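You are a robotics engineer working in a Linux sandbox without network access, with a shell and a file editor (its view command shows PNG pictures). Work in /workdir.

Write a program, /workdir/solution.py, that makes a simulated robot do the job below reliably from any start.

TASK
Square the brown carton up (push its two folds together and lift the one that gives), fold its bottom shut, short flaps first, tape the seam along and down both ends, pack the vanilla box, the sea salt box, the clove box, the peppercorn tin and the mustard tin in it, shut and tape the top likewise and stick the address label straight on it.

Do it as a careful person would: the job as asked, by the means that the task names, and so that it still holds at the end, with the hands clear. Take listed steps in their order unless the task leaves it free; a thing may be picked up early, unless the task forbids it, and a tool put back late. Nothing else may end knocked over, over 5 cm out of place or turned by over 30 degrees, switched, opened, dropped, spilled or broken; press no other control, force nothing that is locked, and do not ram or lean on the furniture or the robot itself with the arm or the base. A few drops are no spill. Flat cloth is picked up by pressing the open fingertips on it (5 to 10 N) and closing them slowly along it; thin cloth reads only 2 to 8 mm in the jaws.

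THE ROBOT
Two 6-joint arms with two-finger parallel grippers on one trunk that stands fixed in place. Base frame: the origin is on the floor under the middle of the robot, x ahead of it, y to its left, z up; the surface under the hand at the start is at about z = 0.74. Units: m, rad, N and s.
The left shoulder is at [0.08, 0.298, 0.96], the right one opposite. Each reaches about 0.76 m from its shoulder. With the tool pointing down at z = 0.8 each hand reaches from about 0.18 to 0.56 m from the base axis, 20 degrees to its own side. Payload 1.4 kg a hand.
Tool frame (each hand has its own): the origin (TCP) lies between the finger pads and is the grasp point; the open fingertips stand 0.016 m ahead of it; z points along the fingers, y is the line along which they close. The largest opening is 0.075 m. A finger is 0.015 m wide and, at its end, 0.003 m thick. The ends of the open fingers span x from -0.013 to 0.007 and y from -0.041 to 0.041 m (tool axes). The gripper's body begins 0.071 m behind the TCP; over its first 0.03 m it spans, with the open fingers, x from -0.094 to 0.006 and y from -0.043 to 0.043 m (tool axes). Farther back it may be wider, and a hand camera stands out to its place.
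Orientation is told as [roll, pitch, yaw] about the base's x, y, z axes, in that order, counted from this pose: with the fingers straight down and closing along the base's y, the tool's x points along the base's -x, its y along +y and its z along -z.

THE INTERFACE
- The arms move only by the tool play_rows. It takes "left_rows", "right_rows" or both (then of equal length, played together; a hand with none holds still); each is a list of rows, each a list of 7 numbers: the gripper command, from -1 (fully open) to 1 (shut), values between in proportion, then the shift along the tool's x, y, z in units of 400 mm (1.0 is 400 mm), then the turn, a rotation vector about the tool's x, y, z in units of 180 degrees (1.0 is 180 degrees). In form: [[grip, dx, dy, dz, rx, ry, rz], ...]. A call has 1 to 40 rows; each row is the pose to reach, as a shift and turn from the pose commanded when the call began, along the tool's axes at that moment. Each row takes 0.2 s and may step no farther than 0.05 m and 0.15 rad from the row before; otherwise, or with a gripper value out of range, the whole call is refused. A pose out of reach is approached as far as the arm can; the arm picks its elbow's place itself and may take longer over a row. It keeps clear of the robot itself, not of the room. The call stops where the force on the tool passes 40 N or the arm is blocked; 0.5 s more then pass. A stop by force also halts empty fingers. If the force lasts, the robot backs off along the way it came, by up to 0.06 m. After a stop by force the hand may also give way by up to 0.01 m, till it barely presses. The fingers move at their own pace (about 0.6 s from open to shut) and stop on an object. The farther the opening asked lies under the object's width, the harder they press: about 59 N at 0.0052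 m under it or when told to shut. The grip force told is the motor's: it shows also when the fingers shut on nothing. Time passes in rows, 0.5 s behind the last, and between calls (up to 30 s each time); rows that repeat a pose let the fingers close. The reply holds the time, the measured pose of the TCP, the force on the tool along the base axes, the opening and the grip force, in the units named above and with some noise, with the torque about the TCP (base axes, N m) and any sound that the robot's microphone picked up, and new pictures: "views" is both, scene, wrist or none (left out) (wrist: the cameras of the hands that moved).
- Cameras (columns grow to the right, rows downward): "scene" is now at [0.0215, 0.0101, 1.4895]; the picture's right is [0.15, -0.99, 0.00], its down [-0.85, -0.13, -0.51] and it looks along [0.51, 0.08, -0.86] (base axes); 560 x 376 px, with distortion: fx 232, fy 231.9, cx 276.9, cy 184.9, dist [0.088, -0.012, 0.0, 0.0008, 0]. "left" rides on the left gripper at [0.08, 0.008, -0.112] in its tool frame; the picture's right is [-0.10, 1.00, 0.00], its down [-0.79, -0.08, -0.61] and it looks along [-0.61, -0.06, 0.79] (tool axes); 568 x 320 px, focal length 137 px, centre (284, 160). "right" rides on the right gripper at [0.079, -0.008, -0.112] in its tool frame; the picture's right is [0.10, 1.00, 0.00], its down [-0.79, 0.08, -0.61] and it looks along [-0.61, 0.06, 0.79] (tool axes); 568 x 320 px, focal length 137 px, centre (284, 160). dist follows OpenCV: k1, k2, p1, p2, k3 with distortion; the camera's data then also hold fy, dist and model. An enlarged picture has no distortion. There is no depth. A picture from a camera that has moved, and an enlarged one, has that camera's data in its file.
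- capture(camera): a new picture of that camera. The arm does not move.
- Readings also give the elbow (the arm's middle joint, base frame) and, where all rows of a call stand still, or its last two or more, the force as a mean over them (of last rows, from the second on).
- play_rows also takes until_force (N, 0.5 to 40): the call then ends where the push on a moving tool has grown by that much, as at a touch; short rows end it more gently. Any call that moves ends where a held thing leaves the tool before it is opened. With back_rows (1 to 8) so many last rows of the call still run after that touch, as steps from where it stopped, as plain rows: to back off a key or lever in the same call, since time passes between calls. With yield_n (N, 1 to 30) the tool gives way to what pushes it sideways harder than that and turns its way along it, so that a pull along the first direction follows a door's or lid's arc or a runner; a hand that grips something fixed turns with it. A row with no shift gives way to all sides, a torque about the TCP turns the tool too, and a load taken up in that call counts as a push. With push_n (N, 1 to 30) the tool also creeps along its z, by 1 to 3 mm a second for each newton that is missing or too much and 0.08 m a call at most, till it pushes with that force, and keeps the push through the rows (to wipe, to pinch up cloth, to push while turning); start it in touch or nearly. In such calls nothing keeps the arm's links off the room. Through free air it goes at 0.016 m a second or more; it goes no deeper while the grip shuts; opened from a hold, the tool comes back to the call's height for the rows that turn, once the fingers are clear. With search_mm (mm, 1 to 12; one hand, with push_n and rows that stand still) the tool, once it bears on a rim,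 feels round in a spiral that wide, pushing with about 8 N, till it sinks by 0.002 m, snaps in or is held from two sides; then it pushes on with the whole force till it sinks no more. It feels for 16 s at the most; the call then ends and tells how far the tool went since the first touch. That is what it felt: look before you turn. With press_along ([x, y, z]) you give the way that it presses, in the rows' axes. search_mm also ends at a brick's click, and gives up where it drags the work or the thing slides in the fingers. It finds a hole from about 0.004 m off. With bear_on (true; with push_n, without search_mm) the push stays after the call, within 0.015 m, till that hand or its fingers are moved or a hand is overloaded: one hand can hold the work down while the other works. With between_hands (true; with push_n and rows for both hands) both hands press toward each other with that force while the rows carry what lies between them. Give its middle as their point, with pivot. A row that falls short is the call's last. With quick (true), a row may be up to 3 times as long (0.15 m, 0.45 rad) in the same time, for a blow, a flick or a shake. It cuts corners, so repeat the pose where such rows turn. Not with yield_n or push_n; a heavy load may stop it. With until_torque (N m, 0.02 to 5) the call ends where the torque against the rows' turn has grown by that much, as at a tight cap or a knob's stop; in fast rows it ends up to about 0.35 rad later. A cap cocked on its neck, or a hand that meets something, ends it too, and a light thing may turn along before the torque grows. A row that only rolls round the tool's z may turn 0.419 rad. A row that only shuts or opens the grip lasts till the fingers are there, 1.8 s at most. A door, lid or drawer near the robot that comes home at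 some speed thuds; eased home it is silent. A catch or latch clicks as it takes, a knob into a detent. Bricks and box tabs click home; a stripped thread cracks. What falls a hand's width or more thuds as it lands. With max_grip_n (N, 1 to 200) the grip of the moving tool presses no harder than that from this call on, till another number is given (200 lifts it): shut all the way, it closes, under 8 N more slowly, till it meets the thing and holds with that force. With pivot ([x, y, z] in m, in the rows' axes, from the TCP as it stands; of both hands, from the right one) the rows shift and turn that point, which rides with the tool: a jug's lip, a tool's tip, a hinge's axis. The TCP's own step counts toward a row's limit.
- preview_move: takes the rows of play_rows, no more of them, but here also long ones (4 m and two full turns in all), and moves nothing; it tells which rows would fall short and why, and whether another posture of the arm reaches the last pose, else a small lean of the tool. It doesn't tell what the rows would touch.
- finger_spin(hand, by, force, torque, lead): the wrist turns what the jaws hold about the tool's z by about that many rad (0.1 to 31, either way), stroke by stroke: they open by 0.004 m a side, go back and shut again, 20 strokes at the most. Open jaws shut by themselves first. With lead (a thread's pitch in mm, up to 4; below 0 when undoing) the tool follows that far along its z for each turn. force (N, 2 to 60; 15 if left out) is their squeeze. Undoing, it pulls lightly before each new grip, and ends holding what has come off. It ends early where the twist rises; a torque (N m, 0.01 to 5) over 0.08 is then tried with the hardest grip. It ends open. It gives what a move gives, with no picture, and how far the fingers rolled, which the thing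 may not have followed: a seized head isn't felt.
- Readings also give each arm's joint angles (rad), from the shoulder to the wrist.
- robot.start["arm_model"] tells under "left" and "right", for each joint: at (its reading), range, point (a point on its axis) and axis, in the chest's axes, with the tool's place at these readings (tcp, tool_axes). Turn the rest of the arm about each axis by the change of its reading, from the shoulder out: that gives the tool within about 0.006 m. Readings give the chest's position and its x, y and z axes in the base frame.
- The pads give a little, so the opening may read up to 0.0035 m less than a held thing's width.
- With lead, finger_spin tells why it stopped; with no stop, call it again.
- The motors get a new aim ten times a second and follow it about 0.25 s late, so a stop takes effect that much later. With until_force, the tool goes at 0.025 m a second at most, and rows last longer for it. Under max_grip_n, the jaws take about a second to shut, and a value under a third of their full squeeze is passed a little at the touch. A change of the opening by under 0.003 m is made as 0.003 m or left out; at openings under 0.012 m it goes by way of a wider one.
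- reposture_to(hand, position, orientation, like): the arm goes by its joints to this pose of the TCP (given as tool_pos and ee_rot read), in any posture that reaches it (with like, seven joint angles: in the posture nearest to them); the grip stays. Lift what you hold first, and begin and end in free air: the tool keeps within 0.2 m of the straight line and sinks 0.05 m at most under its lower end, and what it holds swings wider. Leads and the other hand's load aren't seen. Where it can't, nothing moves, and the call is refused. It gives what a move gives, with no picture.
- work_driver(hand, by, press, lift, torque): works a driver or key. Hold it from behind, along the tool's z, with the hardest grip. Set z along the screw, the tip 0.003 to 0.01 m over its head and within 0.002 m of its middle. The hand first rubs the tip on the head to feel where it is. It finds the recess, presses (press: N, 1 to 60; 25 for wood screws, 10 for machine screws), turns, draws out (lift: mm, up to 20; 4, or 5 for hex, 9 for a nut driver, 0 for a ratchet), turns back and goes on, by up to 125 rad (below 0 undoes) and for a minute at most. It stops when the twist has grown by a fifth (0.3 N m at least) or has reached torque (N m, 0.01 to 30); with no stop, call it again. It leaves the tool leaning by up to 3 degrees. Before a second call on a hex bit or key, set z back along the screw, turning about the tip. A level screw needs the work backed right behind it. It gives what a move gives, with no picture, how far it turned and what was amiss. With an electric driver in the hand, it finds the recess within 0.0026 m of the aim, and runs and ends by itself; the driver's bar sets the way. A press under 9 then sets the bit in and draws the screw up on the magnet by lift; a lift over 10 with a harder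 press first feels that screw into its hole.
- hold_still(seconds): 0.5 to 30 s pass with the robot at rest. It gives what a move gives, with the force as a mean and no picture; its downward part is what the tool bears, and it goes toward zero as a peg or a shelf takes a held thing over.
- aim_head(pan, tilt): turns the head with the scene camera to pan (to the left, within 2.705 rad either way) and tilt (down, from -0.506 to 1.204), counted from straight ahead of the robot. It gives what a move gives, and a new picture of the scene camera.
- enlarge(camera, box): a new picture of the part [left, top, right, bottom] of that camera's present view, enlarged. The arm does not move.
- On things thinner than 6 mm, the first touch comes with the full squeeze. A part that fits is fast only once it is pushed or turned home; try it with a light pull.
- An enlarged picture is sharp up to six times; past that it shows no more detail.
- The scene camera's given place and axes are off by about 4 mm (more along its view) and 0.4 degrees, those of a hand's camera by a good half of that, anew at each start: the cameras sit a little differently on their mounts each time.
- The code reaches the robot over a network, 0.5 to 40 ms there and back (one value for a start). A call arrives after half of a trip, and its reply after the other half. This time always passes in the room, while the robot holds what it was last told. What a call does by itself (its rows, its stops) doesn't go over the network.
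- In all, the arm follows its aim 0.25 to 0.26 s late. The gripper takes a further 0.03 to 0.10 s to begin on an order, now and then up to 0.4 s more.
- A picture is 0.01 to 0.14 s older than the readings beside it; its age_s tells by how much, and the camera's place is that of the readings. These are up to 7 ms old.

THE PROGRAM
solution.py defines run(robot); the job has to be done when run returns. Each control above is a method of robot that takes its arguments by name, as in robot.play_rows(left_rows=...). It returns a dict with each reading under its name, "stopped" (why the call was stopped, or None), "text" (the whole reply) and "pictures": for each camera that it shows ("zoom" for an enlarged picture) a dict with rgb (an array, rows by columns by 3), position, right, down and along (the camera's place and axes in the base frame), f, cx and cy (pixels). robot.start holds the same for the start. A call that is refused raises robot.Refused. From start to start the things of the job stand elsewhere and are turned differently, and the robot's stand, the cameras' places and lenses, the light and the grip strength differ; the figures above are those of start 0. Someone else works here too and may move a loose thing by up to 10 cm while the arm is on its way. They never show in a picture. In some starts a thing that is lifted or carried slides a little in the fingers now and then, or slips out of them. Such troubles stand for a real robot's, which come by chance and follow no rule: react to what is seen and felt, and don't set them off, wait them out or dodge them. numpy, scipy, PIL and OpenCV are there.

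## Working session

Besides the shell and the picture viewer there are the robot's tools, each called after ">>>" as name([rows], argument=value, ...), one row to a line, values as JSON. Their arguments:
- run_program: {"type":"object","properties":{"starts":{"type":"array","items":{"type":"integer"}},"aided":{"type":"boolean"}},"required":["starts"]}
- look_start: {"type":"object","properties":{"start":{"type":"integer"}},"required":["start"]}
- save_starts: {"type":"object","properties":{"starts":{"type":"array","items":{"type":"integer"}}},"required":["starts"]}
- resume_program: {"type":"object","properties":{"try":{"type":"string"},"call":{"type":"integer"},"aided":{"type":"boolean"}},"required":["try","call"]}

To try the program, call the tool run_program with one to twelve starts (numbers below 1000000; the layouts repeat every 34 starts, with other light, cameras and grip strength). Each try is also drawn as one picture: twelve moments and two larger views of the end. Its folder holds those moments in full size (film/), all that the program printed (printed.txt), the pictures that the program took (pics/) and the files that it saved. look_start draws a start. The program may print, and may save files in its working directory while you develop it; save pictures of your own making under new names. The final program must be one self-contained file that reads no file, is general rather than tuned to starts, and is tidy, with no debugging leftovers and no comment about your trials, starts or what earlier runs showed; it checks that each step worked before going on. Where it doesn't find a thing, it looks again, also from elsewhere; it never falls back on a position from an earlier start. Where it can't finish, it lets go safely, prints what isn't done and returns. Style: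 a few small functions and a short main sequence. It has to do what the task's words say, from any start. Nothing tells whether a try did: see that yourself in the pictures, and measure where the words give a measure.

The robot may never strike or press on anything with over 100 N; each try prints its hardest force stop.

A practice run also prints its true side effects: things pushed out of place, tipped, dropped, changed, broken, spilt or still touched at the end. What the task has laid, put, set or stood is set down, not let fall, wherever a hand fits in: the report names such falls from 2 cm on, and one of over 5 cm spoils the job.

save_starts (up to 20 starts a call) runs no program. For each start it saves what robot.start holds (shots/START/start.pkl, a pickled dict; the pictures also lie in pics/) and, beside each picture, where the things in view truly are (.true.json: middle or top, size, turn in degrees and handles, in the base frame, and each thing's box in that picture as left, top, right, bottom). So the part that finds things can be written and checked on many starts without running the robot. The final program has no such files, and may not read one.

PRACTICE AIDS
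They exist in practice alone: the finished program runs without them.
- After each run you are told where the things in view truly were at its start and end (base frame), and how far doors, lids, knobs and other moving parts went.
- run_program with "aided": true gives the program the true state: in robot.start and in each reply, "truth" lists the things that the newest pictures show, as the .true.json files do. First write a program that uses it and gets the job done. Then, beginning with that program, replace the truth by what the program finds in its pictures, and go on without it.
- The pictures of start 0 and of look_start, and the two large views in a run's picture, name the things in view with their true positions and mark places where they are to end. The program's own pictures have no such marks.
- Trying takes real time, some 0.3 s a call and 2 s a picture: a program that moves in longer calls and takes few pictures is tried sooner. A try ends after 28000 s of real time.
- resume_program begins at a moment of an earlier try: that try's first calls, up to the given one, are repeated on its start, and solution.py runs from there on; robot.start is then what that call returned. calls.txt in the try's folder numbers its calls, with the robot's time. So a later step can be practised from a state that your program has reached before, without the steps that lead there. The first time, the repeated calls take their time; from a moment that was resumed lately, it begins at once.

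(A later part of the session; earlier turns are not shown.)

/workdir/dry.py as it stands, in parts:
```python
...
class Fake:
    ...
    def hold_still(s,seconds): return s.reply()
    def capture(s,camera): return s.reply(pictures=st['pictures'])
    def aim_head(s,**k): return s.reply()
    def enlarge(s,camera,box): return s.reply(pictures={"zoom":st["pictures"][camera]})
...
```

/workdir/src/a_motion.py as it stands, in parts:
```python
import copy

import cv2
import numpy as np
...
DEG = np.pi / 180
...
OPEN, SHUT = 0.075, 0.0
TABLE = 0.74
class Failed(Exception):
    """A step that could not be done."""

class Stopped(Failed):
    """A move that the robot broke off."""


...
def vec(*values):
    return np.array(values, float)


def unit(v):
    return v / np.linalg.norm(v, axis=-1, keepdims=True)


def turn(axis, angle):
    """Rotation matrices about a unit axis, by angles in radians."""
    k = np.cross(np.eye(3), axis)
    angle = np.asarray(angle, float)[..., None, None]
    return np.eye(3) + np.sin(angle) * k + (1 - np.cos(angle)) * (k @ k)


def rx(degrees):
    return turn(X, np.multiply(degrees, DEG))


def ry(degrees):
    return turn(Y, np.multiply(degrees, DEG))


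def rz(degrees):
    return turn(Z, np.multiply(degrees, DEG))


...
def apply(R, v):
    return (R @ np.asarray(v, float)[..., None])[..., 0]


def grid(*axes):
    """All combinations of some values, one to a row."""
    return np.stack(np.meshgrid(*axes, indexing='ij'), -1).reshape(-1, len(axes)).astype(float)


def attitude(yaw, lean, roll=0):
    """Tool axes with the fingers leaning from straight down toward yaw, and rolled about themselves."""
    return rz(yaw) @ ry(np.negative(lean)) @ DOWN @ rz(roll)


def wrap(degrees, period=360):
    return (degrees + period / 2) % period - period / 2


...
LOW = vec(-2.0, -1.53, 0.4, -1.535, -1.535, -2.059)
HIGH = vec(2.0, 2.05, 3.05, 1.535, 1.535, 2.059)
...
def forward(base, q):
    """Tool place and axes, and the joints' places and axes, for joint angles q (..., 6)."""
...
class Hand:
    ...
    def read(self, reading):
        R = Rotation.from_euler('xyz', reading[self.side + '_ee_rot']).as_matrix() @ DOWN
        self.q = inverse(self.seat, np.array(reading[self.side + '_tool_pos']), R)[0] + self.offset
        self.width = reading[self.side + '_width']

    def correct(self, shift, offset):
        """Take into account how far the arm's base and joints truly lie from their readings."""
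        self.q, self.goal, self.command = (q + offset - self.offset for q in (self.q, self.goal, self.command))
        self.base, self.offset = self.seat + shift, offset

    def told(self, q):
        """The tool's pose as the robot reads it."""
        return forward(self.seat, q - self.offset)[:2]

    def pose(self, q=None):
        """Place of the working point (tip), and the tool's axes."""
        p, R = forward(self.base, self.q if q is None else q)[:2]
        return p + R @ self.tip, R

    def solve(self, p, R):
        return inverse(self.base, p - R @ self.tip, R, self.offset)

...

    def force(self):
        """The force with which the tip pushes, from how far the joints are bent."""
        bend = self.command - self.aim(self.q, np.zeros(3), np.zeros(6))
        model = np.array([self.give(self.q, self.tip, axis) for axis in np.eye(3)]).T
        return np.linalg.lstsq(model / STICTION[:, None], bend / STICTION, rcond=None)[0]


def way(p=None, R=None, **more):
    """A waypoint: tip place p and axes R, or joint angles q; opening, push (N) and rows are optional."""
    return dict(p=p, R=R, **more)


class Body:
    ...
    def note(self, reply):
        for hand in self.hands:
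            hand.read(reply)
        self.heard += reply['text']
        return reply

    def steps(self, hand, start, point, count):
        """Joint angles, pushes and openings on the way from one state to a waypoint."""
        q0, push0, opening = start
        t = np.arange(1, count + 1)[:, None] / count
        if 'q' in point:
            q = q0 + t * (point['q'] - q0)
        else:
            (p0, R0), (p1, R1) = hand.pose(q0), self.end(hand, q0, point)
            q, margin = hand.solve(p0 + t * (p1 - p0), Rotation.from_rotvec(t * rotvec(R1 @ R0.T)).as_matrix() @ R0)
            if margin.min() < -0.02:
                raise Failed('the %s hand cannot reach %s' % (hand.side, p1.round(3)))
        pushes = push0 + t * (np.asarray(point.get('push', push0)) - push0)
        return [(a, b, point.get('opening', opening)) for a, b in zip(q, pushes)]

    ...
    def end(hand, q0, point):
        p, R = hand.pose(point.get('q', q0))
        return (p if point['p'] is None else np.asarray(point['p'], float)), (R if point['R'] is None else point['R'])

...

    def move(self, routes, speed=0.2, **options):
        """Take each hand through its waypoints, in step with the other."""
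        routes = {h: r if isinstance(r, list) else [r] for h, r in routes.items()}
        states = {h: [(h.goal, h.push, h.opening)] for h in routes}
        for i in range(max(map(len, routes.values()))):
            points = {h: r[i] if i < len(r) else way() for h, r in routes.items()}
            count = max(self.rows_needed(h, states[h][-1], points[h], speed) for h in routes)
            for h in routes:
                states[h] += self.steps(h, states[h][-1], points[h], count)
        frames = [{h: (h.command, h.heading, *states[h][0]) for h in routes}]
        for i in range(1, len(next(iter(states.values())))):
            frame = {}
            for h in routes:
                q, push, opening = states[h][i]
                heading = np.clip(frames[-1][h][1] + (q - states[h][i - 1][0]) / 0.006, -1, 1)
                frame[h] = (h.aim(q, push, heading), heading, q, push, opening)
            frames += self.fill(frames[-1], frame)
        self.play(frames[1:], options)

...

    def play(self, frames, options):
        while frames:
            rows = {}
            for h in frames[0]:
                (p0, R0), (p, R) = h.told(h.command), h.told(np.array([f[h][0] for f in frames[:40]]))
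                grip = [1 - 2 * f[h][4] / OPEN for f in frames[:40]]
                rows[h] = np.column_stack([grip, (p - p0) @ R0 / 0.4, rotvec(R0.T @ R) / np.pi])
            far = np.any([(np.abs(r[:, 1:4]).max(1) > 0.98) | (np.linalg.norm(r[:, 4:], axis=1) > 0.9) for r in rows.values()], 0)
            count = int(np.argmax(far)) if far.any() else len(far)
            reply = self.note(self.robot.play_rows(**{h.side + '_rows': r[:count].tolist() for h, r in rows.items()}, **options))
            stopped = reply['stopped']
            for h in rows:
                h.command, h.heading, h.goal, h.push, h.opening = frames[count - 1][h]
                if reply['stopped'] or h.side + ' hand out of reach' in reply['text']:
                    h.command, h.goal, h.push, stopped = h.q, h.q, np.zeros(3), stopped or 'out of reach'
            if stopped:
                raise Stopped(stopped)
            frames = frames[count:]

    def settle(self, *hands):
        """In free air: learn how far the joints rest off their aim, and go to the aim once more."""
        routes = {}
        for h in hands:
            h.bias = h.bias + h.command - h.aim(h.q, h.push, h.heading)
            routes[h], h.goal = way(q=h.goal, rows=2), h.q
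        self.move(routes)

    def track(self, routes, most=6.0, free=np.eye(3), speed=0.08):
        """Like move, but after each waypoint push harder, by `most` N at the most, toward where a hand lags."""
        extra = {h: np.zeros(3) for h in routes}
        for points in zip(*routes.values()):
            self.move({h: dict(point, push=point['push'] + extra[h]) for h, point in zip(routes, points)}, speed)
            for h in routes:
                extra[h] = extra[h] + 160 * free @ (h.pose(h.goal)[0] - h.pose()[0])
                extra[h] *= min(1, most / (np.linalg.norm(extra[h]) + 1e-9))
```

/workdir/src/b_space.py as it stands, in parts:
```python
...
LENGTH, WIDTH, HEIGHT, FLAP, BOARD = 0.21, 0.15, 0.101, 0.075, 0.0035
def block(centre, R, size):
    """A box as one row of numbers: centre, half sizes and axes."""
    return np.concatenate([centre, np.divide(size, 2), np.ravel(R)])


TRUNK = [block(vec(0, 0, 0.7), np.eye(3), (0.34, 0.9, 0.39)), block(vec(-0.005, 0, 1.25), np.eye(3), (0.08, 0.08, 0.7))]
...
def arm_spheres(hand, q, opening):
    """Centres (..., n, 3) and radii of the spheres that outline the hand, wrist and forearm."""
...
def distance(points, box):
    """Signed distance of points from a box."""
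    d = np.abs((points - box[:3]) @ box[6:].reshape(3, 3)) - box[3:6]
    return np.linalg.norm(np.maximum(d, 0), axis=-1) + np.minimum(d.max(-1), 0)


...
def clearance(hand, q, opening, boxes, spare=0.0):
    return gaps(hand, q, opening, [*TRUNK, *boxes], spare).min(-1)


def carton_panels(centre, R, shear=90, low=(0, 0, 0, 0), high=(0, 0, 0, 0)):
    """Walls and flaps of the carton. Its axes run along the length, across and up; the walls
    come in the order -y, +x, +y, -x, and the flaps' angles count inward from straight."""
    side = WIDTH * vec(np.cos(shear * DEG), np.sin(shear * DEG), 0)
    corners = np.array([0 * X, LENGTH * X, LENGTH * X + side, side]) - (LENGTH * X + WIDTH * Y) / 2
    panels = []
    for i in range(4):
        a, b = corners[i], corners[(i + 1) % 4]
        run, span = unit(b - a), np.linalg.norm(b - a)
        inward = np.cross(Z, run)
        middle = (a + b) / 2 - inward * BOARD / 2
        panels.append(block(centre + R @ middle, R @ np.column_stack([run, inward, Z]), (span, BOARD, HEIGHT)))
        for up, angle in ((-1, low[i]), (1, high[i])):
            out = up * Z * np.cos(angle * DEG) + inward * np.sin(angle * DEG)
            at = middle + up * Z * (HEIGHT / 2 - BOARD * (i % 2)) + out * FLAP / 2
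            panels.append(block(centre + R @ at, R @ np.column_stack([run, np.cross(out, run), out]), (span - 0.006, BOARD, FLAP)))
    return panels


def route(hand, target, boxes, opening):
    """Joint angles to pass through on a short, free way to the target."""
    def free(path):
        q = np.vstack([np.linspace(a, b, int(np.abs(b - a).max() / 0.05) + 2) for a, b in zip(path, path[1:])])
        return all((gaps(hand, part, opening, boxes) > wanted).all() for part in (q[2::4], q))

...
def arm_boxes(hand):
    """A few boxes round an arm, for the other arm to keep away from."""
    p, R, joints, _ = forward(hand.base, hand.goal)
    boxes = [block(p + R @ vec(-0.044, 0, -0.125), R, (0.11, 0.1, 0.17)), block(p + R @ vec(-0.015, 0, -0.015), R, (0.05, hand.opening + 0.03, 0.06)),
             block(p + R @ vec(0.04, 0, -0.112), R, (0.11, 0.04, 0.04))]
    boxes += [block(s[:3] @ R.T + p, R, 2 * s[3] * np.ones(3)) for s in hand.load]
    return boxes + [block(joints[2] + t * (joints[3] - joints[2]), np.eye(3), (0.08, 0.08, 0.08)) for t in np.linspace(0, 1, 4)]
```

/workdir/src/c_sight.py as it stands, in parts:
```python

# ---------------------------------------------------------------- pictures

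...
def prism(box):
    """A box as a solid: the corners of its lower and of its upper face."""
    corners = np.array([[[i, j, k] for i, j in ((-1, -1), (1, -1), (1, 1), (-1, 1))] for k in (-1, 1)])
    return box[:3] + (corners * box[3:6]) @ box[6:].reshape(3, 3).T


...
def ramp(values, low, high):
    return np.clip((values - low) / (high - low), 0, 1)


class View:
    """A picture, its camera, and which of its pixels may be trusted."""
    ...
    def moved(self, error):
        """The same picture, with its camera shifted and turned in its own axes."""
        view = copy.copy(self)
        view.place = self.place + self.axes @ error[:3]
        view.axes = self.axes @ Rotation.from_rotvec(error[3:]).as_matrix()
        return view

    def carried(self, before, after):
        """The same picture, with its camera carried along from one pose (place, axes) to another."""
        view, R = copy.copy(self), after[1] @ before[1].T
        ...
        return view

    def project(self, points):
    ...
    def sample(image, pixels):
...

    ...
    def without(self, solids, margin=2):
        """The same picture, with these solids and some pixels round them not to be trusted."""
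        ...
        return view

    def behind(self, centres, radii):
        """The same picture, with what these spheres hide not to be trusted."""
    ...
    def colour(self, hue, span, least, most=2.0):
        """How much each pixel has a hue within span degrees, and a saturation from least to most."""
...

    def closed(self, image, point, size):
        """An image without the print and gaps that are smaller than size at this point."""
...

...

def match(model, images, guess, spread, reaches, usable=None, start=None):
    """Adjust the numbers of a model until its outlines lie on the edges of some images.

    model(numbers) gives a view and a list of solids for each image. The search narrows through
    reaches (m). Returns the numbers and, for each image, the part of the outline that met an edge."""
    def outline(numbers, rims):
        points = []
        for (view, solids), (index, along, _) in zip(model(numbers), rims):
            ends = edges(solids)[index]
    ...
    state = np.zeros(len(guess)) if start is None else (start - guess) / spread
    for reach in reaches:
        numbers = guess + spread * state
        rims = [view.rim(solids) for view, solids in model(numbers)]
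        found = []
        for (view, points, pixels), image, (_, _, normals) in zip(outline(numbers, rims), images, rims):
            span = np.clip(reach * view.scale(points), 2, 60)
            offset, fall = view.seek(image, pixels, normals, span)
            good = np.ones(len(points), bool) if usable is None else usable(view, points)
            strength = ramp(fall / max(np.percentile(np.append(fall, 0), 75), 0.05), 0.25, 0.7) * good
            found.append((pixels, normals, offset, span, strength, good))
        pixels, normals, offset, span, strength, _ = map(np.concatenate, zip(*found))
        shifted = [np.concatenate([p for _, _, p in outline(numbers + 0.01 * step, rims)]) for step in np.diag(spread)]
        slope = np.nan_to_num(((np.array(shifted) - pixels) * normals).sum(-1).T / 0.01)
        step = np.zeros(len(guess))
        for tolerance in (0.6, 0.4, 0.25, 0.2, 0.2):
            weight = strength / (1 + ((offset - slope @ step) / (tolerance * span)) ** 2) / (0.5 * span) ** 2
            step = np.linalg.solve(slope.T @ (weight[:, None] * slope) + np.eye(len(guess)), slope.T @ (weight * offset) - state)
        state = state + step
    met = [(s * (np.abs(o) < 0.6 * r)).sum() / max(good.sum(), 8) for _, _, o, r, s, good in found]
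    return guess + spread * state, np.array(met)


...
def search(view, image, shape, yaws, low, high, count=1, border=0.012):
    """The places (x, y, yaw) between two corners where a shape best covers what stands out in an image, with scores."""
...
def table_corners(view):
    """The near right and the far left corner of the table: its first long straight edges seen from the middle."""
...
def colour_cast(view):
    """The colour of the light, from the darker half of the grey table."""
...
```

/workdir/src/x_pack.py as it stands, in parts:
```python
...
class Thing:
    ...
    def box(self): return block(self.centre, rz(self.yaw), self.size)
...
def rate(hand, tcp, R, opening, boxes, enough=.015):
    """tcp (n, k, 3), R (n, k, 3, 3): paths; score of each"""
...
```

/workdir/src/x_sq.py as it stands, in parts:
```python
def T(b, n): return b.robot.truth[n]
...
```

```bash
cd /workdir && python - <<'E'
s=open('src/c_sight.py').read()
s=s.replace("reaches, usable=None, start=None):","reaches, start=None):")
s=s.replace('''            good = np.ones(len(points), bool) if usable is None else usable(view, points)
            strength = ramp(fall / max(np.percentile(np.append(fall, 0), 75), 0.05), 0.25, 0.7) * good
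            found.append((pixels, normals, offset, span, strength, good))
        pixels, normals, offset, span, strength, _ = map''','''            strength = ramp(fall / max(np.percentile(np.append(fall, 0), 75), 0.05), 0.25, 0.7)
            found.append((pixels, normals, offset, span, strength))
        pixels, normals, offset, span, strength = map''')
s=s.replace("max(good.sum(), 8) for _, _, o, r, s, good in found]","max(len(s), 12) for _, _, o, r, s in found]")
open('src/c_sight.py','w').write(s)
s=open('src/b_space.py').read()
s=s.replace('''def carton_panels''','''def rate(hand, places, axes, opening, boxes, spare=0.0):
    """How good some paths (path, step) of the tip are, by their room and reach. Under zero they are too tight."""
    q, margin = hand.solve(places, axes)
    margin = margin.min(-1)
    score, fit = np.full(len(q), -99.0), margin > 0.01
    if fit.any():
        room = clearance(hand, q[fit], opening, boxes, spare).min(-1)
        score[fit] = 100 * np.minimum(room, 0.02) + 200 * np.minimum(room - 0.004, 0) + 6 * np.minimum(margin[fit], 0.25)
    return score


def suited(hand, points, opening, boxes, swings=(0,), leans=(0,), rolls=(0,)):
    """Waypoints with the tool swung, leaned and rolled by as little as leaves it room and reach."""
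    g = grid(swings, leans, rolls)
    axes = rz(g[:, :1]) @ np.array([point['R'] for point in points]) @ ry(-g[:, 1:2]) @ rz(g[:, 2:])
    score = rate(hand, np.array([point['p'] for point in points]), axes, opening, boxes, 0.03) - ((g / 20) ** 2).sum(1)
    return [dict(point, R=R) for point, R in zip(points, axes[score.argmax()])]


def carton_panels''')
s=s.replace("(0.11, 0.1, 0.17))","(0.13, 0.12, 0.19))").replace("(0.08, 0.08, 0.08))","(0.1, 0.1, 0.1))")
open('src/b_space.py','w').write(s)
E
cat > src/d_things.py <<'E'


# ---------------------------------------------------------------- the things on the table

FACING = range(-60, 61, 6)


class Thing:
    """A rigid thing of boxes and drums that stands on the table at a place (x, y, yaw)."""

    def __init__(self, name, parts, colour, yaws, least, around=(), print_size=0.008):
        self.name, self.parts, self.colour, self.yaws, self.least = name, parts, colour, yaws, least
        self.around, self.print_size, self.place = list(around), print_size, None

    def frame(self, place=None):
        x, y, yaw = self.place if place is None else place
        return vec(x, y, TABLE), rz(yaw)

    def at(self, *point):
        origin, R = self.frame()
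        return origin + R @ vec(*point)

    def solids(self, place=None):
        """The parts by which it is known in a picture."""
        origin, R = self.frame(place)
        return [origin + form(box) @ R.T for form, box in self.parts]

    def outline(self):
        return self.solids() + [prism(box) for box in self.boxes()[len(self.parts):]]

    def boxes(self, place=None):
        """All of it, as an obstacle."""
        origin, R = self.frame(place)
        return [block(origin + R @ box[:3], R @ box[6:].reshape(3, 3), 2 * box[3:6]) for box in [b for _, b in self.parts] + self.around]

    def image(self, view, near):
        return view.closed(self.colour(view).astype(np.float32), vec(*near[:2], TABLE), self.print_size)

    def fit(self, view, image, guess):
        """The place near a guess where its outline lies on the edges of an image, and how much of it does."""
        place, met = match(lambda place: [(view, self.solids(place))], [image], guess, vec(0.01, 0.01, 10), (0.012, 0.008, 0.005, 0.004, 0.004))
        return place, met[0]

    def find(self, view, low, high):
        """Its likeliest place between two corners of the table, and how sure that is, from 0 to 1."""
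        image, best = self.image(view, (low + high) / 2), (None, 0.0)
        for rough, _ in search(view, image, self.solids, self.yaws, low, high, 3):
            guess, score = next(search(view, image, self.solids, self.yaws, rough[:2] - 0.05, rough[:2] + 0.05))
            place, met = self.fit(view, image, guess)
            best = max(best, (place, np.sqrt(max(score, 0) * met)), key=lambda found: found[1])
            if best[1] > 0.7:
                break
        return best


def upright(x, y, size, foot=0.0):
    return block(vec(x, y, foot + size[2] / 2), np.eye(3), size)


def pale(view):
    """Brightness, for pale things, on a scale that copes with shade."""
    return np.log(view.rgb[..., 1:].min(-1) + 0.08) / 1.2 + 2


def white(view):
    """What is whiter than the hand's breadth round it, unlike a patch of glare."""
    width = int(np.clip(0.1 * view.focal[0] / (view.place[2] - 0.8), 20, 200))
    image = cv2.morphologyEx(view.rgb.min(-1) ** 1.5, cv2.MORPH_TOPHAT, np.ones((width, width), np.uint8))
    return image / max(np.percentile(image * view.free, 99.5), 0.2)


def item(name, form, size, colour, entry, slot):
    """A thing to pack, with where it enters the carton and where it is then slid to."""
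    thing = Thing(name, [(form, upright(0, 0, size))], colour, range(0, 180, 10) if form is prism else [0], 0.45)
    thing.size, thing.round, thing.entry, thing.slot = np.array(size), form is drum, entry, slot
    return thing


def items():
    return [item('vanilla box', prism, (0.115, 0.032, 0.026), pale, (0.032, 0.028), (0.044, 0.034)),
            item('sea salt box', prism, (0.066, 0.046, 0.04), lambda view: view.colour(213, 25, 0.35), (-0.018, 0.045), (-0.033, 0.058)),
            item('clove box', prism, (0.06, 0.042, 0.036), lambda view: view.colour(4, 14, 0.35), (0.028, -0.06), (0.036, -0.069)),
            item('peppercorn tin', drum, (0.053, 0.053, 0.04), lambda view: view.colour(115, 45, 0.2), (-0.024, -0.045), (-0.033, -0.073)),
            item('mustard tin', drum, (0.053, 0.053, 0.04), lambda view: view.colour(53, 11, 0.42), (-0.014, -0.011), (-0.014, -0.011))]


def tape_gun():
    roll, handle = upright(0.035, 0.009, (0.108, 0.108, 0.048), 0.005), upright(-0.0937, -0.0173, (0.12, 0.022, 0.032), 0.013)
    return Thing('tape gun', [(drum, roll), (prism, handle)], lambda view: view.colour(15, 28, 0.25), range(-180, 180, 10), 0.3,
                 [upright(0.11, -0.035, (0.088, 0.056, 0.058))])


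def label_on_feeder():
    label, feeder = upright(0, 0, (0.114, 0.076, 0.0004), 0.0748), upright(0.024, 0, (0.125, 0.12, 0.075))
    return Thing('address label', [(prism, label)], white, FACING, 0.5, [feeder])


def leaflet():
    return Thing('leaflet', [(prism, block(ry(30) @ vec(0, 0, 0.1515), ry(30), (0.004, 0.423, 0.303)))], pale, FACING, 0.25, print_size=0.03)


class Carton(Thing):
    """The carton: besides its place, its shear and the angles of the flaps at its two ends.

    Its length runs along the y of its frame. It lies on a long wall, with the low flaps toward the
    robot, or stands with the high flaps up. Walls and flaps are counted far, left, near, right."""

    def __init__(self):
        super().__init__('carton', [], lambda view: view.colour(34, 14, 0.22), range(-66, 114, 6), 0.35, print_size=0.004)
        self.shear, self.low, self.high, self.standing = 178.0, np.zeros(4), np.zeros(4), False

    def but(self, **changes):
        """The carton as it would be after some changes."""
        other = copy.copy(self)
        vars(other).update(changes)
        return other

    def frame(self, place=None):
        """The middle of the squared carton, and its axes."""
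        x, y, yaw = self.place if place is None else place
        above = BOARD + WIDTH / 2 if not self.standing else HEIGHT / 2 + (0.002 if self.low.min() > 60 else FLAP)
        return vec(x, y, TABLE + above), rz(yaw)

    def boxes(self, place=None):
        centre, F = self.frame(place)
        return carton_panels(centre, F @ rz(90) @ rx(0 if self.standing else 90), self.shear, self.low, self.high)

    def solids(self, place=None):
        return [prism(box) for box in self.boxes(place)]

    def outline(self):
        return self.solids()

    def flap(self, wall, angle, off, reach=0.06, along=0.0):
        """A point off the outer face of a high flap that is bent in by an angle, and the way into that face."""
        out, (s, c) = rz(90 * wall) @ X, (np.sin(angle * DEG), np.cos(angle * DEG))
        hinge = out * (LENGTH if wall % 2 else WIDTH) / 2 + Z * (HEIGHT / 2 - BOARD * (wall % 2)) + along * (X if wall % 2 else Y)
        return self.at(*hinge + reach * (c * Z - s * out) + off * (c * out + s * Z)), self.frame()[1] @ -(c * out + s * Z)


def warmth(view):
    """Red less blue, in which brown card stands out from a grey table in any light."""
    return view.rgb[..., 0] - view.rgb[..., 2]
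E
cat > src/e_bench.py <<'E'


# ---------------------------------------------------------------- the robot at its bench

DECK = [prism(TRUNK[0])]


class Bench(Body):
    """The robot with its cameras, and what it knows of the table."""

    def __init__(self, robot):
        super().__init__(robot)
        self.carton, self.items, self.gun, self.label, self.leaflet = Carton(), items(), tape_gun(), label_on_feeder(), leaflet()
        self.errors = {camera: np.zeros(6) for camera in ('scene', 'left', 'right')}
        self.eyes = {h.side: View(robot.start['pictures'][h.side]).carried(h.told(h.q), (np.zeros(3), np.eye(3))) for h in self.hands}
        self.scene, self.cast, self.packed = None, 1.0, []
        self.low, self.high = vec(0.19, -0.8), vec(0.9, 0.8)
        self.site = self.slant = self.gun_home = self.gun_rest = None

    def things(self, *but):
        return [t for t in (self.leaflet, self.carton, self.gun, self.label, *self.items) if t.place is not None and t not in but]

    def boxes(self, *but):
        """The table and what is on it, as obstacles."""
        return [upright(0.6, 0, (1.2, 2, 0.1), TABLE - 0.104)] + [box for thing in self.things(*but) for box in thing.boxes()]

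    def inside(self, points):
        """How far points lie inside the edges of the table."""
        return np.minimum(points[..., :2] - self.low, self.high - points[..., :2]).min(-1)

    def travel(self, hand, point, boxes=None, speed=0.25):
        """Bring a hand through free air to a waypoint."""
        target, margin = (point['q'], 0) if 'q' in point else hand.solve(point['p'], point['R'])
        if margin < -0.01:
            raise Failed('the %s hand cannot reach %s' % (hand.side, point['p'].round(3)))
        opening = point.get('opening', hand.opening)
        boxes = (self.boxes() if boxes is None else boxes) + arm_boxes(self.hands[hand is self.left]) + TRUNK
        for last in (False, True):
            path = route(hand, target, boxes, max(opening, hand.opening))
            try:
                return self.move({hand: [way(q=q, opening=opening, push=np.zeros(3)) for q in path]}, speed)
            except Stopped:
                if last or len(hand.load):
                    raise

    def approach(self, points, boxes=None):
        """Bring hands to waypoints, one after the other, and exactly there."""
        for hand, point in points.items():
            self.travel(hand, point, boxes)
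        self.settle(*points)

    def park(self, *hands, wide=False):
        """Take hands to their own sides, out of the view of the carton or, if wide, of the whole table."""
        for hand in hands or self.hands:
            hand.tip = np.zeros(3)
            place = vec(0.25, 0.45 * hand.sign, 1.1) if wide else vec(0.32, 0.31 * hand.sign, 1.04)
            if np.linalg.norm(hand.pose(hand.goal)[0] - place) > 0.02:
                self.travel(hand, way(place, attitude(hand.sign * (30 if wide else -15), 45)))

    def unhidden(self, view):
        """A view without what the robot itself hides."""
        for hand in self.hands:
            centres, radii = arm_spheres(hand, hand.q, hand.width)
            apart = np.linalg.norm(centres - view.place, axis=1) > radii + 0.06
            apart[len(radii) - 8 - len(hand.load):-8] = False
            view = view.behind(centres[apart], radii[apart] + 0.006)
        return view.without(DECK)

    def zoom(self, points):
        """An enlarged scene picture that holds these points."""
        pixels, size = self.scene.moved(self.errors['scene']).project(points.reshape(-1, 3)), vec(*self.scene.free.shape[::-1])
        low, high = np.nanmin(pixels, 0), np.nanmax(pixels, 0)
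        half = size * np.clip(((high - low) / size).max(), 1 / 6, 1) / 2
        middle = np.clip((low + high) / 2, half, size - half)
        reply = self.robot.enlarge(camera='scene', box=np.concatenate([middle - half, middle + half]).round().astype(int).tolist())
        return self.unhidden(View(reply['pictures']['zoom'], self.cast).moved(self.errors['scene']))

    def close_up(self, thing, margin=0.04):
        """An enlarged scene picture of a thing alone."""
        corners = np.vstack([solid.reshape(-1, 3) for solid in thing.outline()])
        return self.alone(self.zoom(corners[:, None] + margin * grid((-1, 1), (-1, 1), [0])), thing)

    def glance(self, hand):
        """A picture from a hand's camera."""
        view = View(self.robot.capture(camera=hand.side)['pictures'][hand.side], self.cast)
        return self.unhidden(view.carried(hand.told(hand.q), forward(hand.base, hand.q)[:2]).moved(self.errors[hand.side]))

    def alone(self, view, thing):
        """A view without the other things."""
        return view.without([solid for other in self.things(thing, *self.packed) for solid in other.outline()], 1)

    def views(self, side):
        """Views of the table: its half on one side, the other half, all of it, and what the hands see."""
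        self.park(*[hand for hand in self.hands if not hand.push.any() and not len(hand.load)], wide=True)
        for xs, ys in [((0.2, 0.78), (-0.17, 0.62)), ((0.22, 0.85), (-0.68, -0.02))][::side] + [((0.18, 0.95), (-0.7, 0.7))]:
            yield self.zoom(grid(xs, ys, [0.76]))
        for hand in self.hands[::side]:
            if not hand.push.any() and not len(hand.load):
                self.travel(hand, way(vec(0.42, 0.28 * hand.sign, 1.04), attitude(0, 50)))
                view = self.glance(hand)
                self.park(hand, wide=True)
                yield view

    def seek(self, things, side):
        """Look over the table for some things, beginning on one side (1 is left), till each is found."""
        sure = {thing: 0.0 for thing in things}
        for count, view in enumerate(self.views(side)):
            for thing in things:
                place, quality = thing.find(self.alone(view, thing), self.low, self.high) if sure[thing] < 0.55 else (None, 0)
                if quality > max(sure[thing], thing.least):
                    thing.place, sure[thing] = place, quality
            if min(sure.values()) > (0 if count else 0.55):
                return
        raise Lost('cannot find the ' + ' and the '.join(thing.name for thing in things if not sure[thing]))

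    def sight(self, hand, thing):
        """Place a thing exactly with a hand's camera, and tell whether it is where it was thought to be."""
        view = self.alone(self.glance(hand), thing)
        place, met = thing.fit(view, thing.image(view, thing.place), thing.place)
        there = met > 0.4 and np.linalg.norm(place[:2] - thing.place[:2]) < 0.02
        if there:
            thing.place = place
        return there

    def measure_carton(self, view, shear, flaps):
        """Fit the carton to a view, with its shear and high flaps free by so many degrees; gives it and how well it fits."""
        carton, stiff = self.carton, 0.01 if self.carton.shear > 170 else 2.5
        shaped = lambda n: carton.but(place=n[:3], shear=n[3], low=n[4:8], high=n[8:])
        model = lambda n: [(view, shaped(n).solids())]
        guess = np.concatenate([carton.place, [carton.shear], carton.low, carton.high])
        spread = np.concatenate([(0.02, 0.02, 10, shear), np.where(carton.low > 60, 0.01, stiff), np.full(4, flaps)])
        rough, _ = match(model, [carton.image(view, carton.place)], guess, spread, (0.03, 0.025, 0.02, 0.012, 0.008))
        numbers, met = match(model, [np.sqrt(np.maximum(warmth(view), 0.01))], guess, spread, (0.005, 0.004, 0.004), rough)
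        return shaped(numbers), met[0]

    def see_carton(self, shear=1.5, flaps=4.0):
        """Look where the carton is and how it is bent."""
        carton = self.carton
        measured, met = self.measure_carton(self.close_up(carton), shear, flaps)
        if met < 0.45:
            carton.yaws = carton.place[2] + np.arange(-48, 49, 6)
            self.seek([carton], 1)
            measured, met = self.measure_carton(self.close_up(carton), shear, flaps)
        if met < 0.3:
            raise Failed('the carton does not look as it should')
        carton.place, carton.shear, carton.high = measured.place, measured.shear, measured.high
        return carton
E
cat > src/f_survey.py <<'E'


# ---------------------------------------------------------------- getting to know the table and the arms

ARM_ERRORS = np.concatenate([np.full(3, 0.006), np.full(3, 0.4 * DEG), np.full(3, 1.9 * DEG), np.full(3, 0.0023), np.full(3, 0.23 * DEG)])
SCENE_ERRORS = vec(0.003, 0.003, 0.006, 0.4 * DEG, 0.4 * DEG, 0.4 * DEG)


def survey(bench):
    """Find the table and all that is on it."""
    bench.park(bench.right, bench.left, wide=True)
    picture = bench.robot.aim_head(pan=0.0, tilt=1.0)['pictures']['scene']
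    bench.cast = colour_cast(View(picture))
    bench.scene = bench.unhidden(View(picture, bench.cast))
    bench.low, bench.high = table_corners(bench.scene)
    place, quality = bench.leaflet.find(bench.scene, vec(0.5, -0.5), vec(0.95, 0.5))
    bench.leaflet.place = place if quality > bench.leaflet.least else None
    bench.carton.place, quality = bench.carton.find(bench.alone(bench.scene, bench.carton), bench.low, bench.high)
    if quality < 0.5:
        bench.seek([bench.carton], 1)
    face_slots(bench.carton, bench.close_up(bench.carton))
    bench.seek([bench.gun, bench.label], -1)
    bench.seek(bench.items[::-1], 1)


def face_slots(carton, view):
    """Turn the model of the flat carton round if the slots of its upper layer show at the other end."""
    def darkness(y):
        points = np.array([[carton.at(x, y + dy, -0.068) for dy in np.linspace(-0.014, 0.014, 15)] for x in (-0.11, -0.09, -0.07, 0.07, 0.09, 0.11)])
        across = view.sample(view.rgb[..., 0], view.project(points)) + 0.02
        return np.median(1 - across.min(1) / np.minimum(across[:, 0], across[:, -1]))

    if darkness(-0.105) > darkness(-0.045) + 0.1:
        carton.place = vec(*carton.at(0, -WIDTH, 0)[:2], wrap(carton.place[2] + 180))


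def viewpoints(bench, hand, chance):
    """Six very different postures in which a hand's camera sees the whole flat carton from near by."""
    corners = np.array([bench.carton.at(x, y, -0.072) for x, y in grid((-0.126, 0.126), (-0.255, 0.105))])
    q = chance.uniform(vec(-0.4, -0.6, *LOW[2:] + 0.1), vec(1.1, 1.2, *HIGH[2:] - 0.1), (40000, 6)) * vec(-hand.sign, 1, 1, 1, 1, 1)
    p, R = forward(hand.base, q)[:2]
    eye = bench.eyes[hand.side]
    pixels, away = eye.project((corners - p[:, None]) @ R) - eye.middle, p + R @ eye.place - corners.mean(0)
    good = (np.abs(pixels - vec(0, -52)) < vec(260, 93)).all((1, 2)) & (away[:, 2] > 0.17) & (R[:, 2, 2] < -0.4)
    q = q[good][np.argsort(np.linalg.norm(away[good] * vec(1, 1, 0.5), axis=1))[:200]]
    q = q[clearance(hand, q, OPEN, bench.boxes() + [upright(0.6, 0, (1, 2, 0.08), TABLE)]) > 0.04]
    if len(q) < 6:
        raise Failed('the %s hand cannot get a view of the carton' % hand.side)
    chosen = q[:1]
    for _ in range(5):
        chosen = np.vstack([chosen, q[np.linalg.norm(q[:, None] - chosen, axis=-1).min(1).argmax()]])
    return chosen[np.argsort(chosen[:, 5])]


def calibrate(bench, chance):
    """Find how far joints and cameras are off their readings, by making many views of the table agree."""
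    halves = bench.views(1)
    shots = [(None, None, view) for view in (next(halves), next(halves), bench.close_up(bench.carton))]
    for hand in bench.hands:
        for q in viewpoints(bench, hand, chance):
            bench.travel(hand, way(q=q), speed=0.3)
            shots.append((hand, hand.q, bench.glance(hand)))
        bench.park(hand, wide=True)

    def views(numbers):
        for hand, q, view in shots:
            errors = numbers[6:21] if hand is bench.left else numbers[21:36]
            yield view.moved(numbers[:6]) if hand is None else view.carried(hand.told(q), forward(hand.seat + errors[:3], q + errors[3:9])[:2]).moved(errors[9:])

    def model(numbers):
        solids = [thing.solids(place) for thing, place in zip(used, numbers[36:].reshape(-1, 3))]
        return [(view, parts) for view in views(numbers) for parts in solids]

    things = bench.things(bench.leaflet)
    numbers = guess = np.concatenate([np.zeros(36)] + [thing.place for thing in things])
    spread = np.concatenate([SCENE_ERRORS, ARM_ERRORS, ARM_ERRORS] + [(0.02, 0.02, 5)] * len(things))
    for used, reaches in ((things[:1], (0.04, 0.025, 0.016, 0.01)), (things, (0.012, 0.008, 0.006, 0.004, 0.004))):
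        images = [warmth(view) if thing is bench.carton else thing.image(view, thing.place) for _, _, view in shots for thing in used]
        numbers, met = match(model, images, guess, spread, reaches, numbers)
        numbers[39:].reshape(-1, 3)[:, :2] += (numbers - guess)[36:38] * (len(used) == 1)
    if np.median(met[3 * len(things)::len(things)].reshape(2, -1), 1).min() < 0.5:
        raise Failed('the views of the carton do not agree')
    bench.errors['scene'] = numbers[:6]
    for hand, errors in zip(bench.hands, numbers[6:36].reshape(2, -1)):
        hand.correct(errors[:3], errors[3:9])
        bench.errors[hand.side] = errors[9:]
    for thing, place in zip(things, numbers[36:].reshape(-1, 3)):
        thing.place = place
    bench.gun_home = bench.gun.place
E
python - <<'E'
s=open('/workdir/src/a_motion.py').read()
s=s.replace('''class Stopped(Failed)''','''class Lost(Failed):
    """A thing that is nowhere to be seen."""


class Stopped(Failed)''')
open('/workdir/src/a_motion.py','w').write(s)
E
```

```text
(no output)
```

```bash
cd /workdir && cat > src/g_items.py <<'E'


# ---------------------------------------------------------------- the goods

class Grip:
    """How a hand holds one of the goods: the tool's axes and place in the frame of that thing."""

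    def __init__(self, hand, thing, side, lean):
        self.hand, self.thing, self.side, self.width = hand, thing, side, thing.size[1 - side // 90]
        self.axes, self.place = attitude(side, lean), max(thing.size[2] - 0.008, 0.023) * Z
        self.opening = min(OPEN, self.width + 0.03)

    def best(self, places, axes, opening, boxes, cost):
        """Of some paths of the tool, the best one: its score and its waypoints."""
        self.hand.tip = np.zeros(3)
        axes = np.broadcast_to(axes, places.shape + (3,))
        score = rate(self.hand, places, axes, opening, boxes) - cost
        return score.max(), [way(p, R) for p, R in zip(places[score.argmax()], axes[score.argmax()])]

    def taking(self, boxes, slack=(0,)):
        """The way down to the thing; the jaws may meet it askew by the angles in slack."""
        thing = self.thing
        g = grid(range(0, 360, 15) if thing.round else (0, 180), [0] if thing.round else slack, slack)
        axes = rz(thing.place[2] + g[:, 0] + g[:, 1]) @ turn(rz(self.side) @ X, g[:, 2] * DEG) @ self.axes
        down = thing.at(*self.place) + 0.01 * np.abs(np.sin(g[:, 2:] * DEG)) * Z
        cost = ((g[:, 1:] / 16) ** 2).sum(1) + 50 * max(0, self.width - 0.054)
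        return self.best(np.stack([down + 0.03 * Z - 0.04 * axes[..., 2], down], 1), axes[:, None], self.opening, boxes, cost)

    def setting(self, spots, worth, boxes, toward):
        """The way down to one of some spots on the table, if possible with the thing's length toward a point."""
        g = grid(range(len(spots)), range(0, 360, 20))
        spots, worth, frames = spots[g[:, 0].astype(int)], worth[g[:, 0].astype(int)], rz(g[:, 1])
        askew = wrap(g[:, 1] - np.arctan2(*(spots - toward).T[1::-1]) / DEG, 180) * (not self.thing.round)
        down = spots + frames @ self.place
        return self.best(np.stack([down + 0.05 * Z, down], 1), (frames @ self.axes)[:, None], self.width + 0.02, boxes, (askew / 50) ** 2 - worth)

    def stowing(self, carton, boxes):
        """The way down into the carton and along its floor to the thing's slot, and a first step back."""
        thing, height = self.thing, vec(1, 0.7, 0.4, 0.15, 0.02, 0, 0.15)
        g = grid((-100, -90, -80, 80, 90, 100) if thing.round else (-90, 90), (-12, -6, 0, 6, 12), range(-18, 19, 6), (0, 15, 30))
        frames = carton.frame()[1] @ rx(g[:, 1]) @ ry(g[:, 2]) @ rz(g[:, 0])
        floor = np.array([carton.at(*xy, 0.006 - HEIGHT / 2) for xy in [thing.entry] * 5 + [thing.slot] * 2])
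        middles = floor + ((np.abs(frames[:, 2]) @ thing.size / 2)[:, None] + 0.19 * height)[..., None] * Z
        frames = turn(unit(np.cross(floor[0] - self.hand.base, Z)), g[:, 3:] * height ** 2 * DEG) @ frames[:, None]
        places = middles + frames @ (self.place - thing.size[2] / 2 * Z)
        boxes = [box for box in boxes if box[2] > TABLE + 0.012]
        return self.best(places, frames @ self.axes, self.width + 0.008, boxes, ((g[:, 1:3] / 25) ** 2).sum(1) + g[:, 3] / 200)

    def frame(self, p, R):
        """Where the thing is when the tool is at a pose."""
        return p - R @ self.axes.T @ self.place, R @ self.axes.T

    def holds(self):
        return abs(self.hand.width - self.width) < 0.007


def pick(bench, grip, points):
    """Take one of the goods, after a last look at where it stands."""
    hand, thing, before = grip.hand, grip.thing, grip.thing.place
    bench.approach({hand: dict(points[0], opening=grip.opening)})
    if not bench.sight(hand, thing):
        raise Failed('the %s is not where it was' % thing.name)
    shift, twist = vec(*(thing.place - before)[:2], 0), rz((thing.place - before)[2] * (not thing.round))
    above, down = (way(point['p'] + shift, twist @ point['R']) for point in points)
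    bench.move({hand: [above, down]}, 0.08)
    if hand.lag() < 0.014:
        bench.move({hand: way(opening=SHUT, rows=5)})
    if not grip.holds() or hand.opening:
        bench.move({hand: [way(opening=grip.opening, rows=3), above]}, 0.1)
        raise Failed('the hand did not get the %s' % thing.name)
    corners = grid(*[(-0.5, 0, 0.5)] * 3) * thing.size + thing.size[2] / 2 * Z
    hand.load = np.column_stack([(corners - grip.place) @ grip.axes, np.full(27, 0.002)])
    bench.held[hand] = grip
    bench.move({hand: way(down['p'] + 0.05 * Z)}, 0.1)


def lay(bench, grip, points, opening, back):
    """Set what a hand holds down along some waypoints, let go and draw back."""
    hand = grip.hand
    bench.move({hand: points[:-1] + [dict(points[-1], push=-1.5 * Z)]}, 0.07)
    if not grip.holds():
        raise Failed('the %s slipped from the hand' % grip.thing.name)
    origin, R = grip.frame(*hand.pose())
    grip.thing.place = vec(*origin[:2], np.arctan2(R[1, 0], R[0, 0]) / DEG)
    hand.load = np.zeros((0, 4))
    del bench.held[hand]
    bench.move({hand: [way(opening=opening, push=np.zeros(3), rows=4)] + back}, 0.12)


def free_spots(bench, hand, thing, zone):
    """Places on the table for a thing, clear of the others and handy for packing, and what each is worth."""
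    spots = grid(np.arange(0.22, 0.7, 0.02), np.arange(-0.2, 0.7, 0.02), [TABLE])
    radius = 0.006 + 0.42 * np.linalg.norm(thing.size[:2])
    apart = lambda boxes: np.min([distance(spots + 0.005 * Z, box) for box in boxes], 0) - radius
    room, reach = apart(bench.boxes(thing)[1:]), np.linalg.norm((spots - bench.left.base)[:, :2], axis=1)
    worth = 30 * np.minimum(room, 0.045) - 60 * np.clip(0.02 - apart(zone), 0, 0.1) - 15 * np.maximum(np.abs(reach - 0.34) - 0.08, 0) - 1.35
    good = (room > 0.012) & (bench.inside(spots) > radius + 0.01) & (np.linalg.norm((spots - hand.base)[:, :2], axis=1) < 0.68)
    best = np.flatnonzero(good)[np.argsort(-worth[good])[:60:3]]
    return spots[best], worth[best]


def shift(bench, thing, zone):
    """Move one of the goods to a better place on the table, out of a zone."""
    boxes, plans = bench.boxes(thing), []
    for hand in bench.hands:
        spots, worth = free_spots(bench, hand, thing, zone)
        for side, lean in grid((0, 90) if 0.055 < thing.size[0] < 0.07 else [0], range(0, 71, 10)).astype(int):
            grip = Grip(hand, thing, side, lean)
            score, taking = grip.taking(boxes, range(-30, 31, 10))
            if score > -9 and len(spots):
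                more, setting = grip.setting(spots, worth, boxes, bench.left.base)
                plans.append((score + more - lean / 100, grip, taking, setting))
    score, grip, taking, setting = max(plans, key=lambda plan: plan[0], default=(-99,) * 4)
    if score < -20:
        raise Failed('no hand can move the ' + thing.name)
    bench.park(bench.hands[grip.hand is bench.left], wide=True)
    pick(bench, grip, taking)
    bench.approach({grip.hand: setting[0]}, boxes)
    lay(bench, grip, setting, grip.width + 0.02, setting[:1])


def plan_packing(bench, thing, carton):
    """The best grip that takes a thing from the table into a carton: its score, the grip and the way to the thing."""
    boxes, plans = bench.boxes(thing, bench.carton) + carton.boxes(), [(-99, None, None)]
    for lean in range(-20, 51, 10):
        grip = Grip(bench.left, thing, 0, lean)
        score, taking = grip.taking(boxes)
        if score > 0:
            plans.append((min(score, 2) + grip.stowing(carton, carton.boxes())[0], grip, taking))
    return max(plans, key=lambda plan: plan[0])


def make_room(bench, zone):
    """Move the goods that stand in a zone, or where they could not be packed from."""
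    ready = bench.carton.but(place=bench.site, shear=90.0, standing=True, low=np.full(4, 90.0), high=vec(0, -30, 0, -30))
    for thing in sorted(bench.items, key=lambda thing: -thing.place[1]):
        for _ in range(2):
            near = min(distance(thing.solids()[0], box).min() for box in zone) < 0.005
            if near or plan_packing(bench, thing, ready)[0] < 2.0:
                insist(bench, shift, thing, zone)


def in_fingers(bench, grip):
    """Correct a grip by how the thing shows between the fingers."""
    def slid(numbers):
        other = copy.copy(grip)
        other.axes, other.place = grip.axes @ ry(numbers[2]), grip.place + grip.axes @ vec(numbers[0], 0, numbers[1])
        return other

    def model(numbers):
        origin, R = slid(numbers).frame(*grip.hand.pose())
        return [(view, [origin + form(box) @ R.T for form, box in grip.thing.parts])]

    view = bench.glance(grip.hand)
    image = view.closed(grip.thing.colour(view).astype(np.float32), grip.hand.pose()[0], 0.008)
    numbers, met = match(model, [image], np.zeros(3), vec(0.006, 0.004, 6), (0.014, 0.01, 0.006, 0.004, 0.004))
    return slid(numbers) if met[0] > 0.5 else grip


def pack(bench, thing):
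    """Put one of the goods into the open carton."""
    if thing in bench.packed:
        return
    bench.park()
    carton = bench.see_carton()
    score, grip, taking = plan_packing(bench, thing, carton)
    if score < 0.5:
        shift(bench, thing, [site_zone(bench)])
        score, grip, taking = plan_packing(bench, thing, carton)
    if grip is None:
        raise Failed('no grip takes the %s into the carton' % thing.name)
    boxes = bench.boxes(thing)
    pick(bench, grip, taking)
    bench.approach({grip.hand: grip.stowing(carton, boxes)[1][0]}, boxes)
    grip = in_fingers(bench, grip)
    points = grip.stowing(carton, boxes)[1]
    lay(bench, grip, points[:-1], grip.width + 0.008, [points[-1]] + points[2::-1])
    bench.packed.append(thing)
E
cat > src/h_carton.py <<'E'


# ---------------------------------------------------------------- moving and squaring the carton

FINGERTIP = vec(0.004, 0, 0.016)
AT_FOLD = {'left': (vec(0.004, -0.003, 0.016), rx(-33) @ attitude(0, 15), SHUT), 'right': (vec(0.004, 0.0075, 0.016), rx(38) @ attitude(0, 15), 0.009)}
FLAT_RIM = np.vstack([grid(np.linspace(-0.126, 0.126, 13), (-0.255, 0.105), [0]), grid((-0.126, 0.126), np.linspace(-0.255, 0.105, 19), [0])])


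def fixtures(bench):
    """What has to stay where it is, as obstacles."""
    return bench.boxes(bench.carton, *bench.items)


def choose_site(bench):
    """Choose where the carton is worked on, in easy reach and clear of the feeder, the leaflet and the table's edge."""
    spots = grid(np.arange(0.39, 0.47, 0.005), np.arange(-0.02, 0.13, 0.005), [0.8])
    room = np.min([distance(spots, box) for box in fixtures(bench)[1:]], 0)
    score = np.minimum(room - 0.24, 0) + np.minimum(bench.inside(spots) - 0.11, 0) - 0.3 * np.linalg.norm(spots[:, :2] - (0.425, 0), axis=1)
    bench.site = vec(*spots[score.argmax(), :2], 0)


def site_zone(bench):
    return upright(bench.site[0] + 0.015, bench.site[1], (0.36, 0.4, 0.1), TABLE)


def fold(angle):
    """Where the right fold is when the carton has opened by an angle, from the middle of the wall that it lies on."""
    return vec(0, -LENGTH / 2 - WIDTH * np.cos(angle * DEG), 0.002 + WIDTH * np.sin(angle * DEG))


def flat_room(bench, places):
    """The gap that the flat carton leaves to the fixtures at some places."""
    rims = (places * vec(1, 1, 0) + (TABLE + 0.005) * Z)[..., None, :] + FLAT_RIM @ np.swapaxes(rz(places[..., 2]), -1, -2)
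    return np.min([distance(rims, box).min(-1) for box in fixtures(bench)[1:]], 0)


def rate_squaring(bench, places):
    """How good some places of the flat carton are for squaring it; under zero they will not do."""
    origins, frames = places * vec(1, 1, 0) + TABLE * Z, rz(places[:, 2])
    scores = [100 * flat_room(bench, places), 100 * bench.inside(origins + frames @ fold(0)) - 3, 100 * bench.inside(origins) - 7]
    for hand, path in zip(bench.hands, ([vec(0, 0.117, 0.002)], [fold(2) - 0.012 * Y, fold(45), fold(90), fold(135)])):
        hand.tip, axes, opening = AT_FOLD[hand.side]
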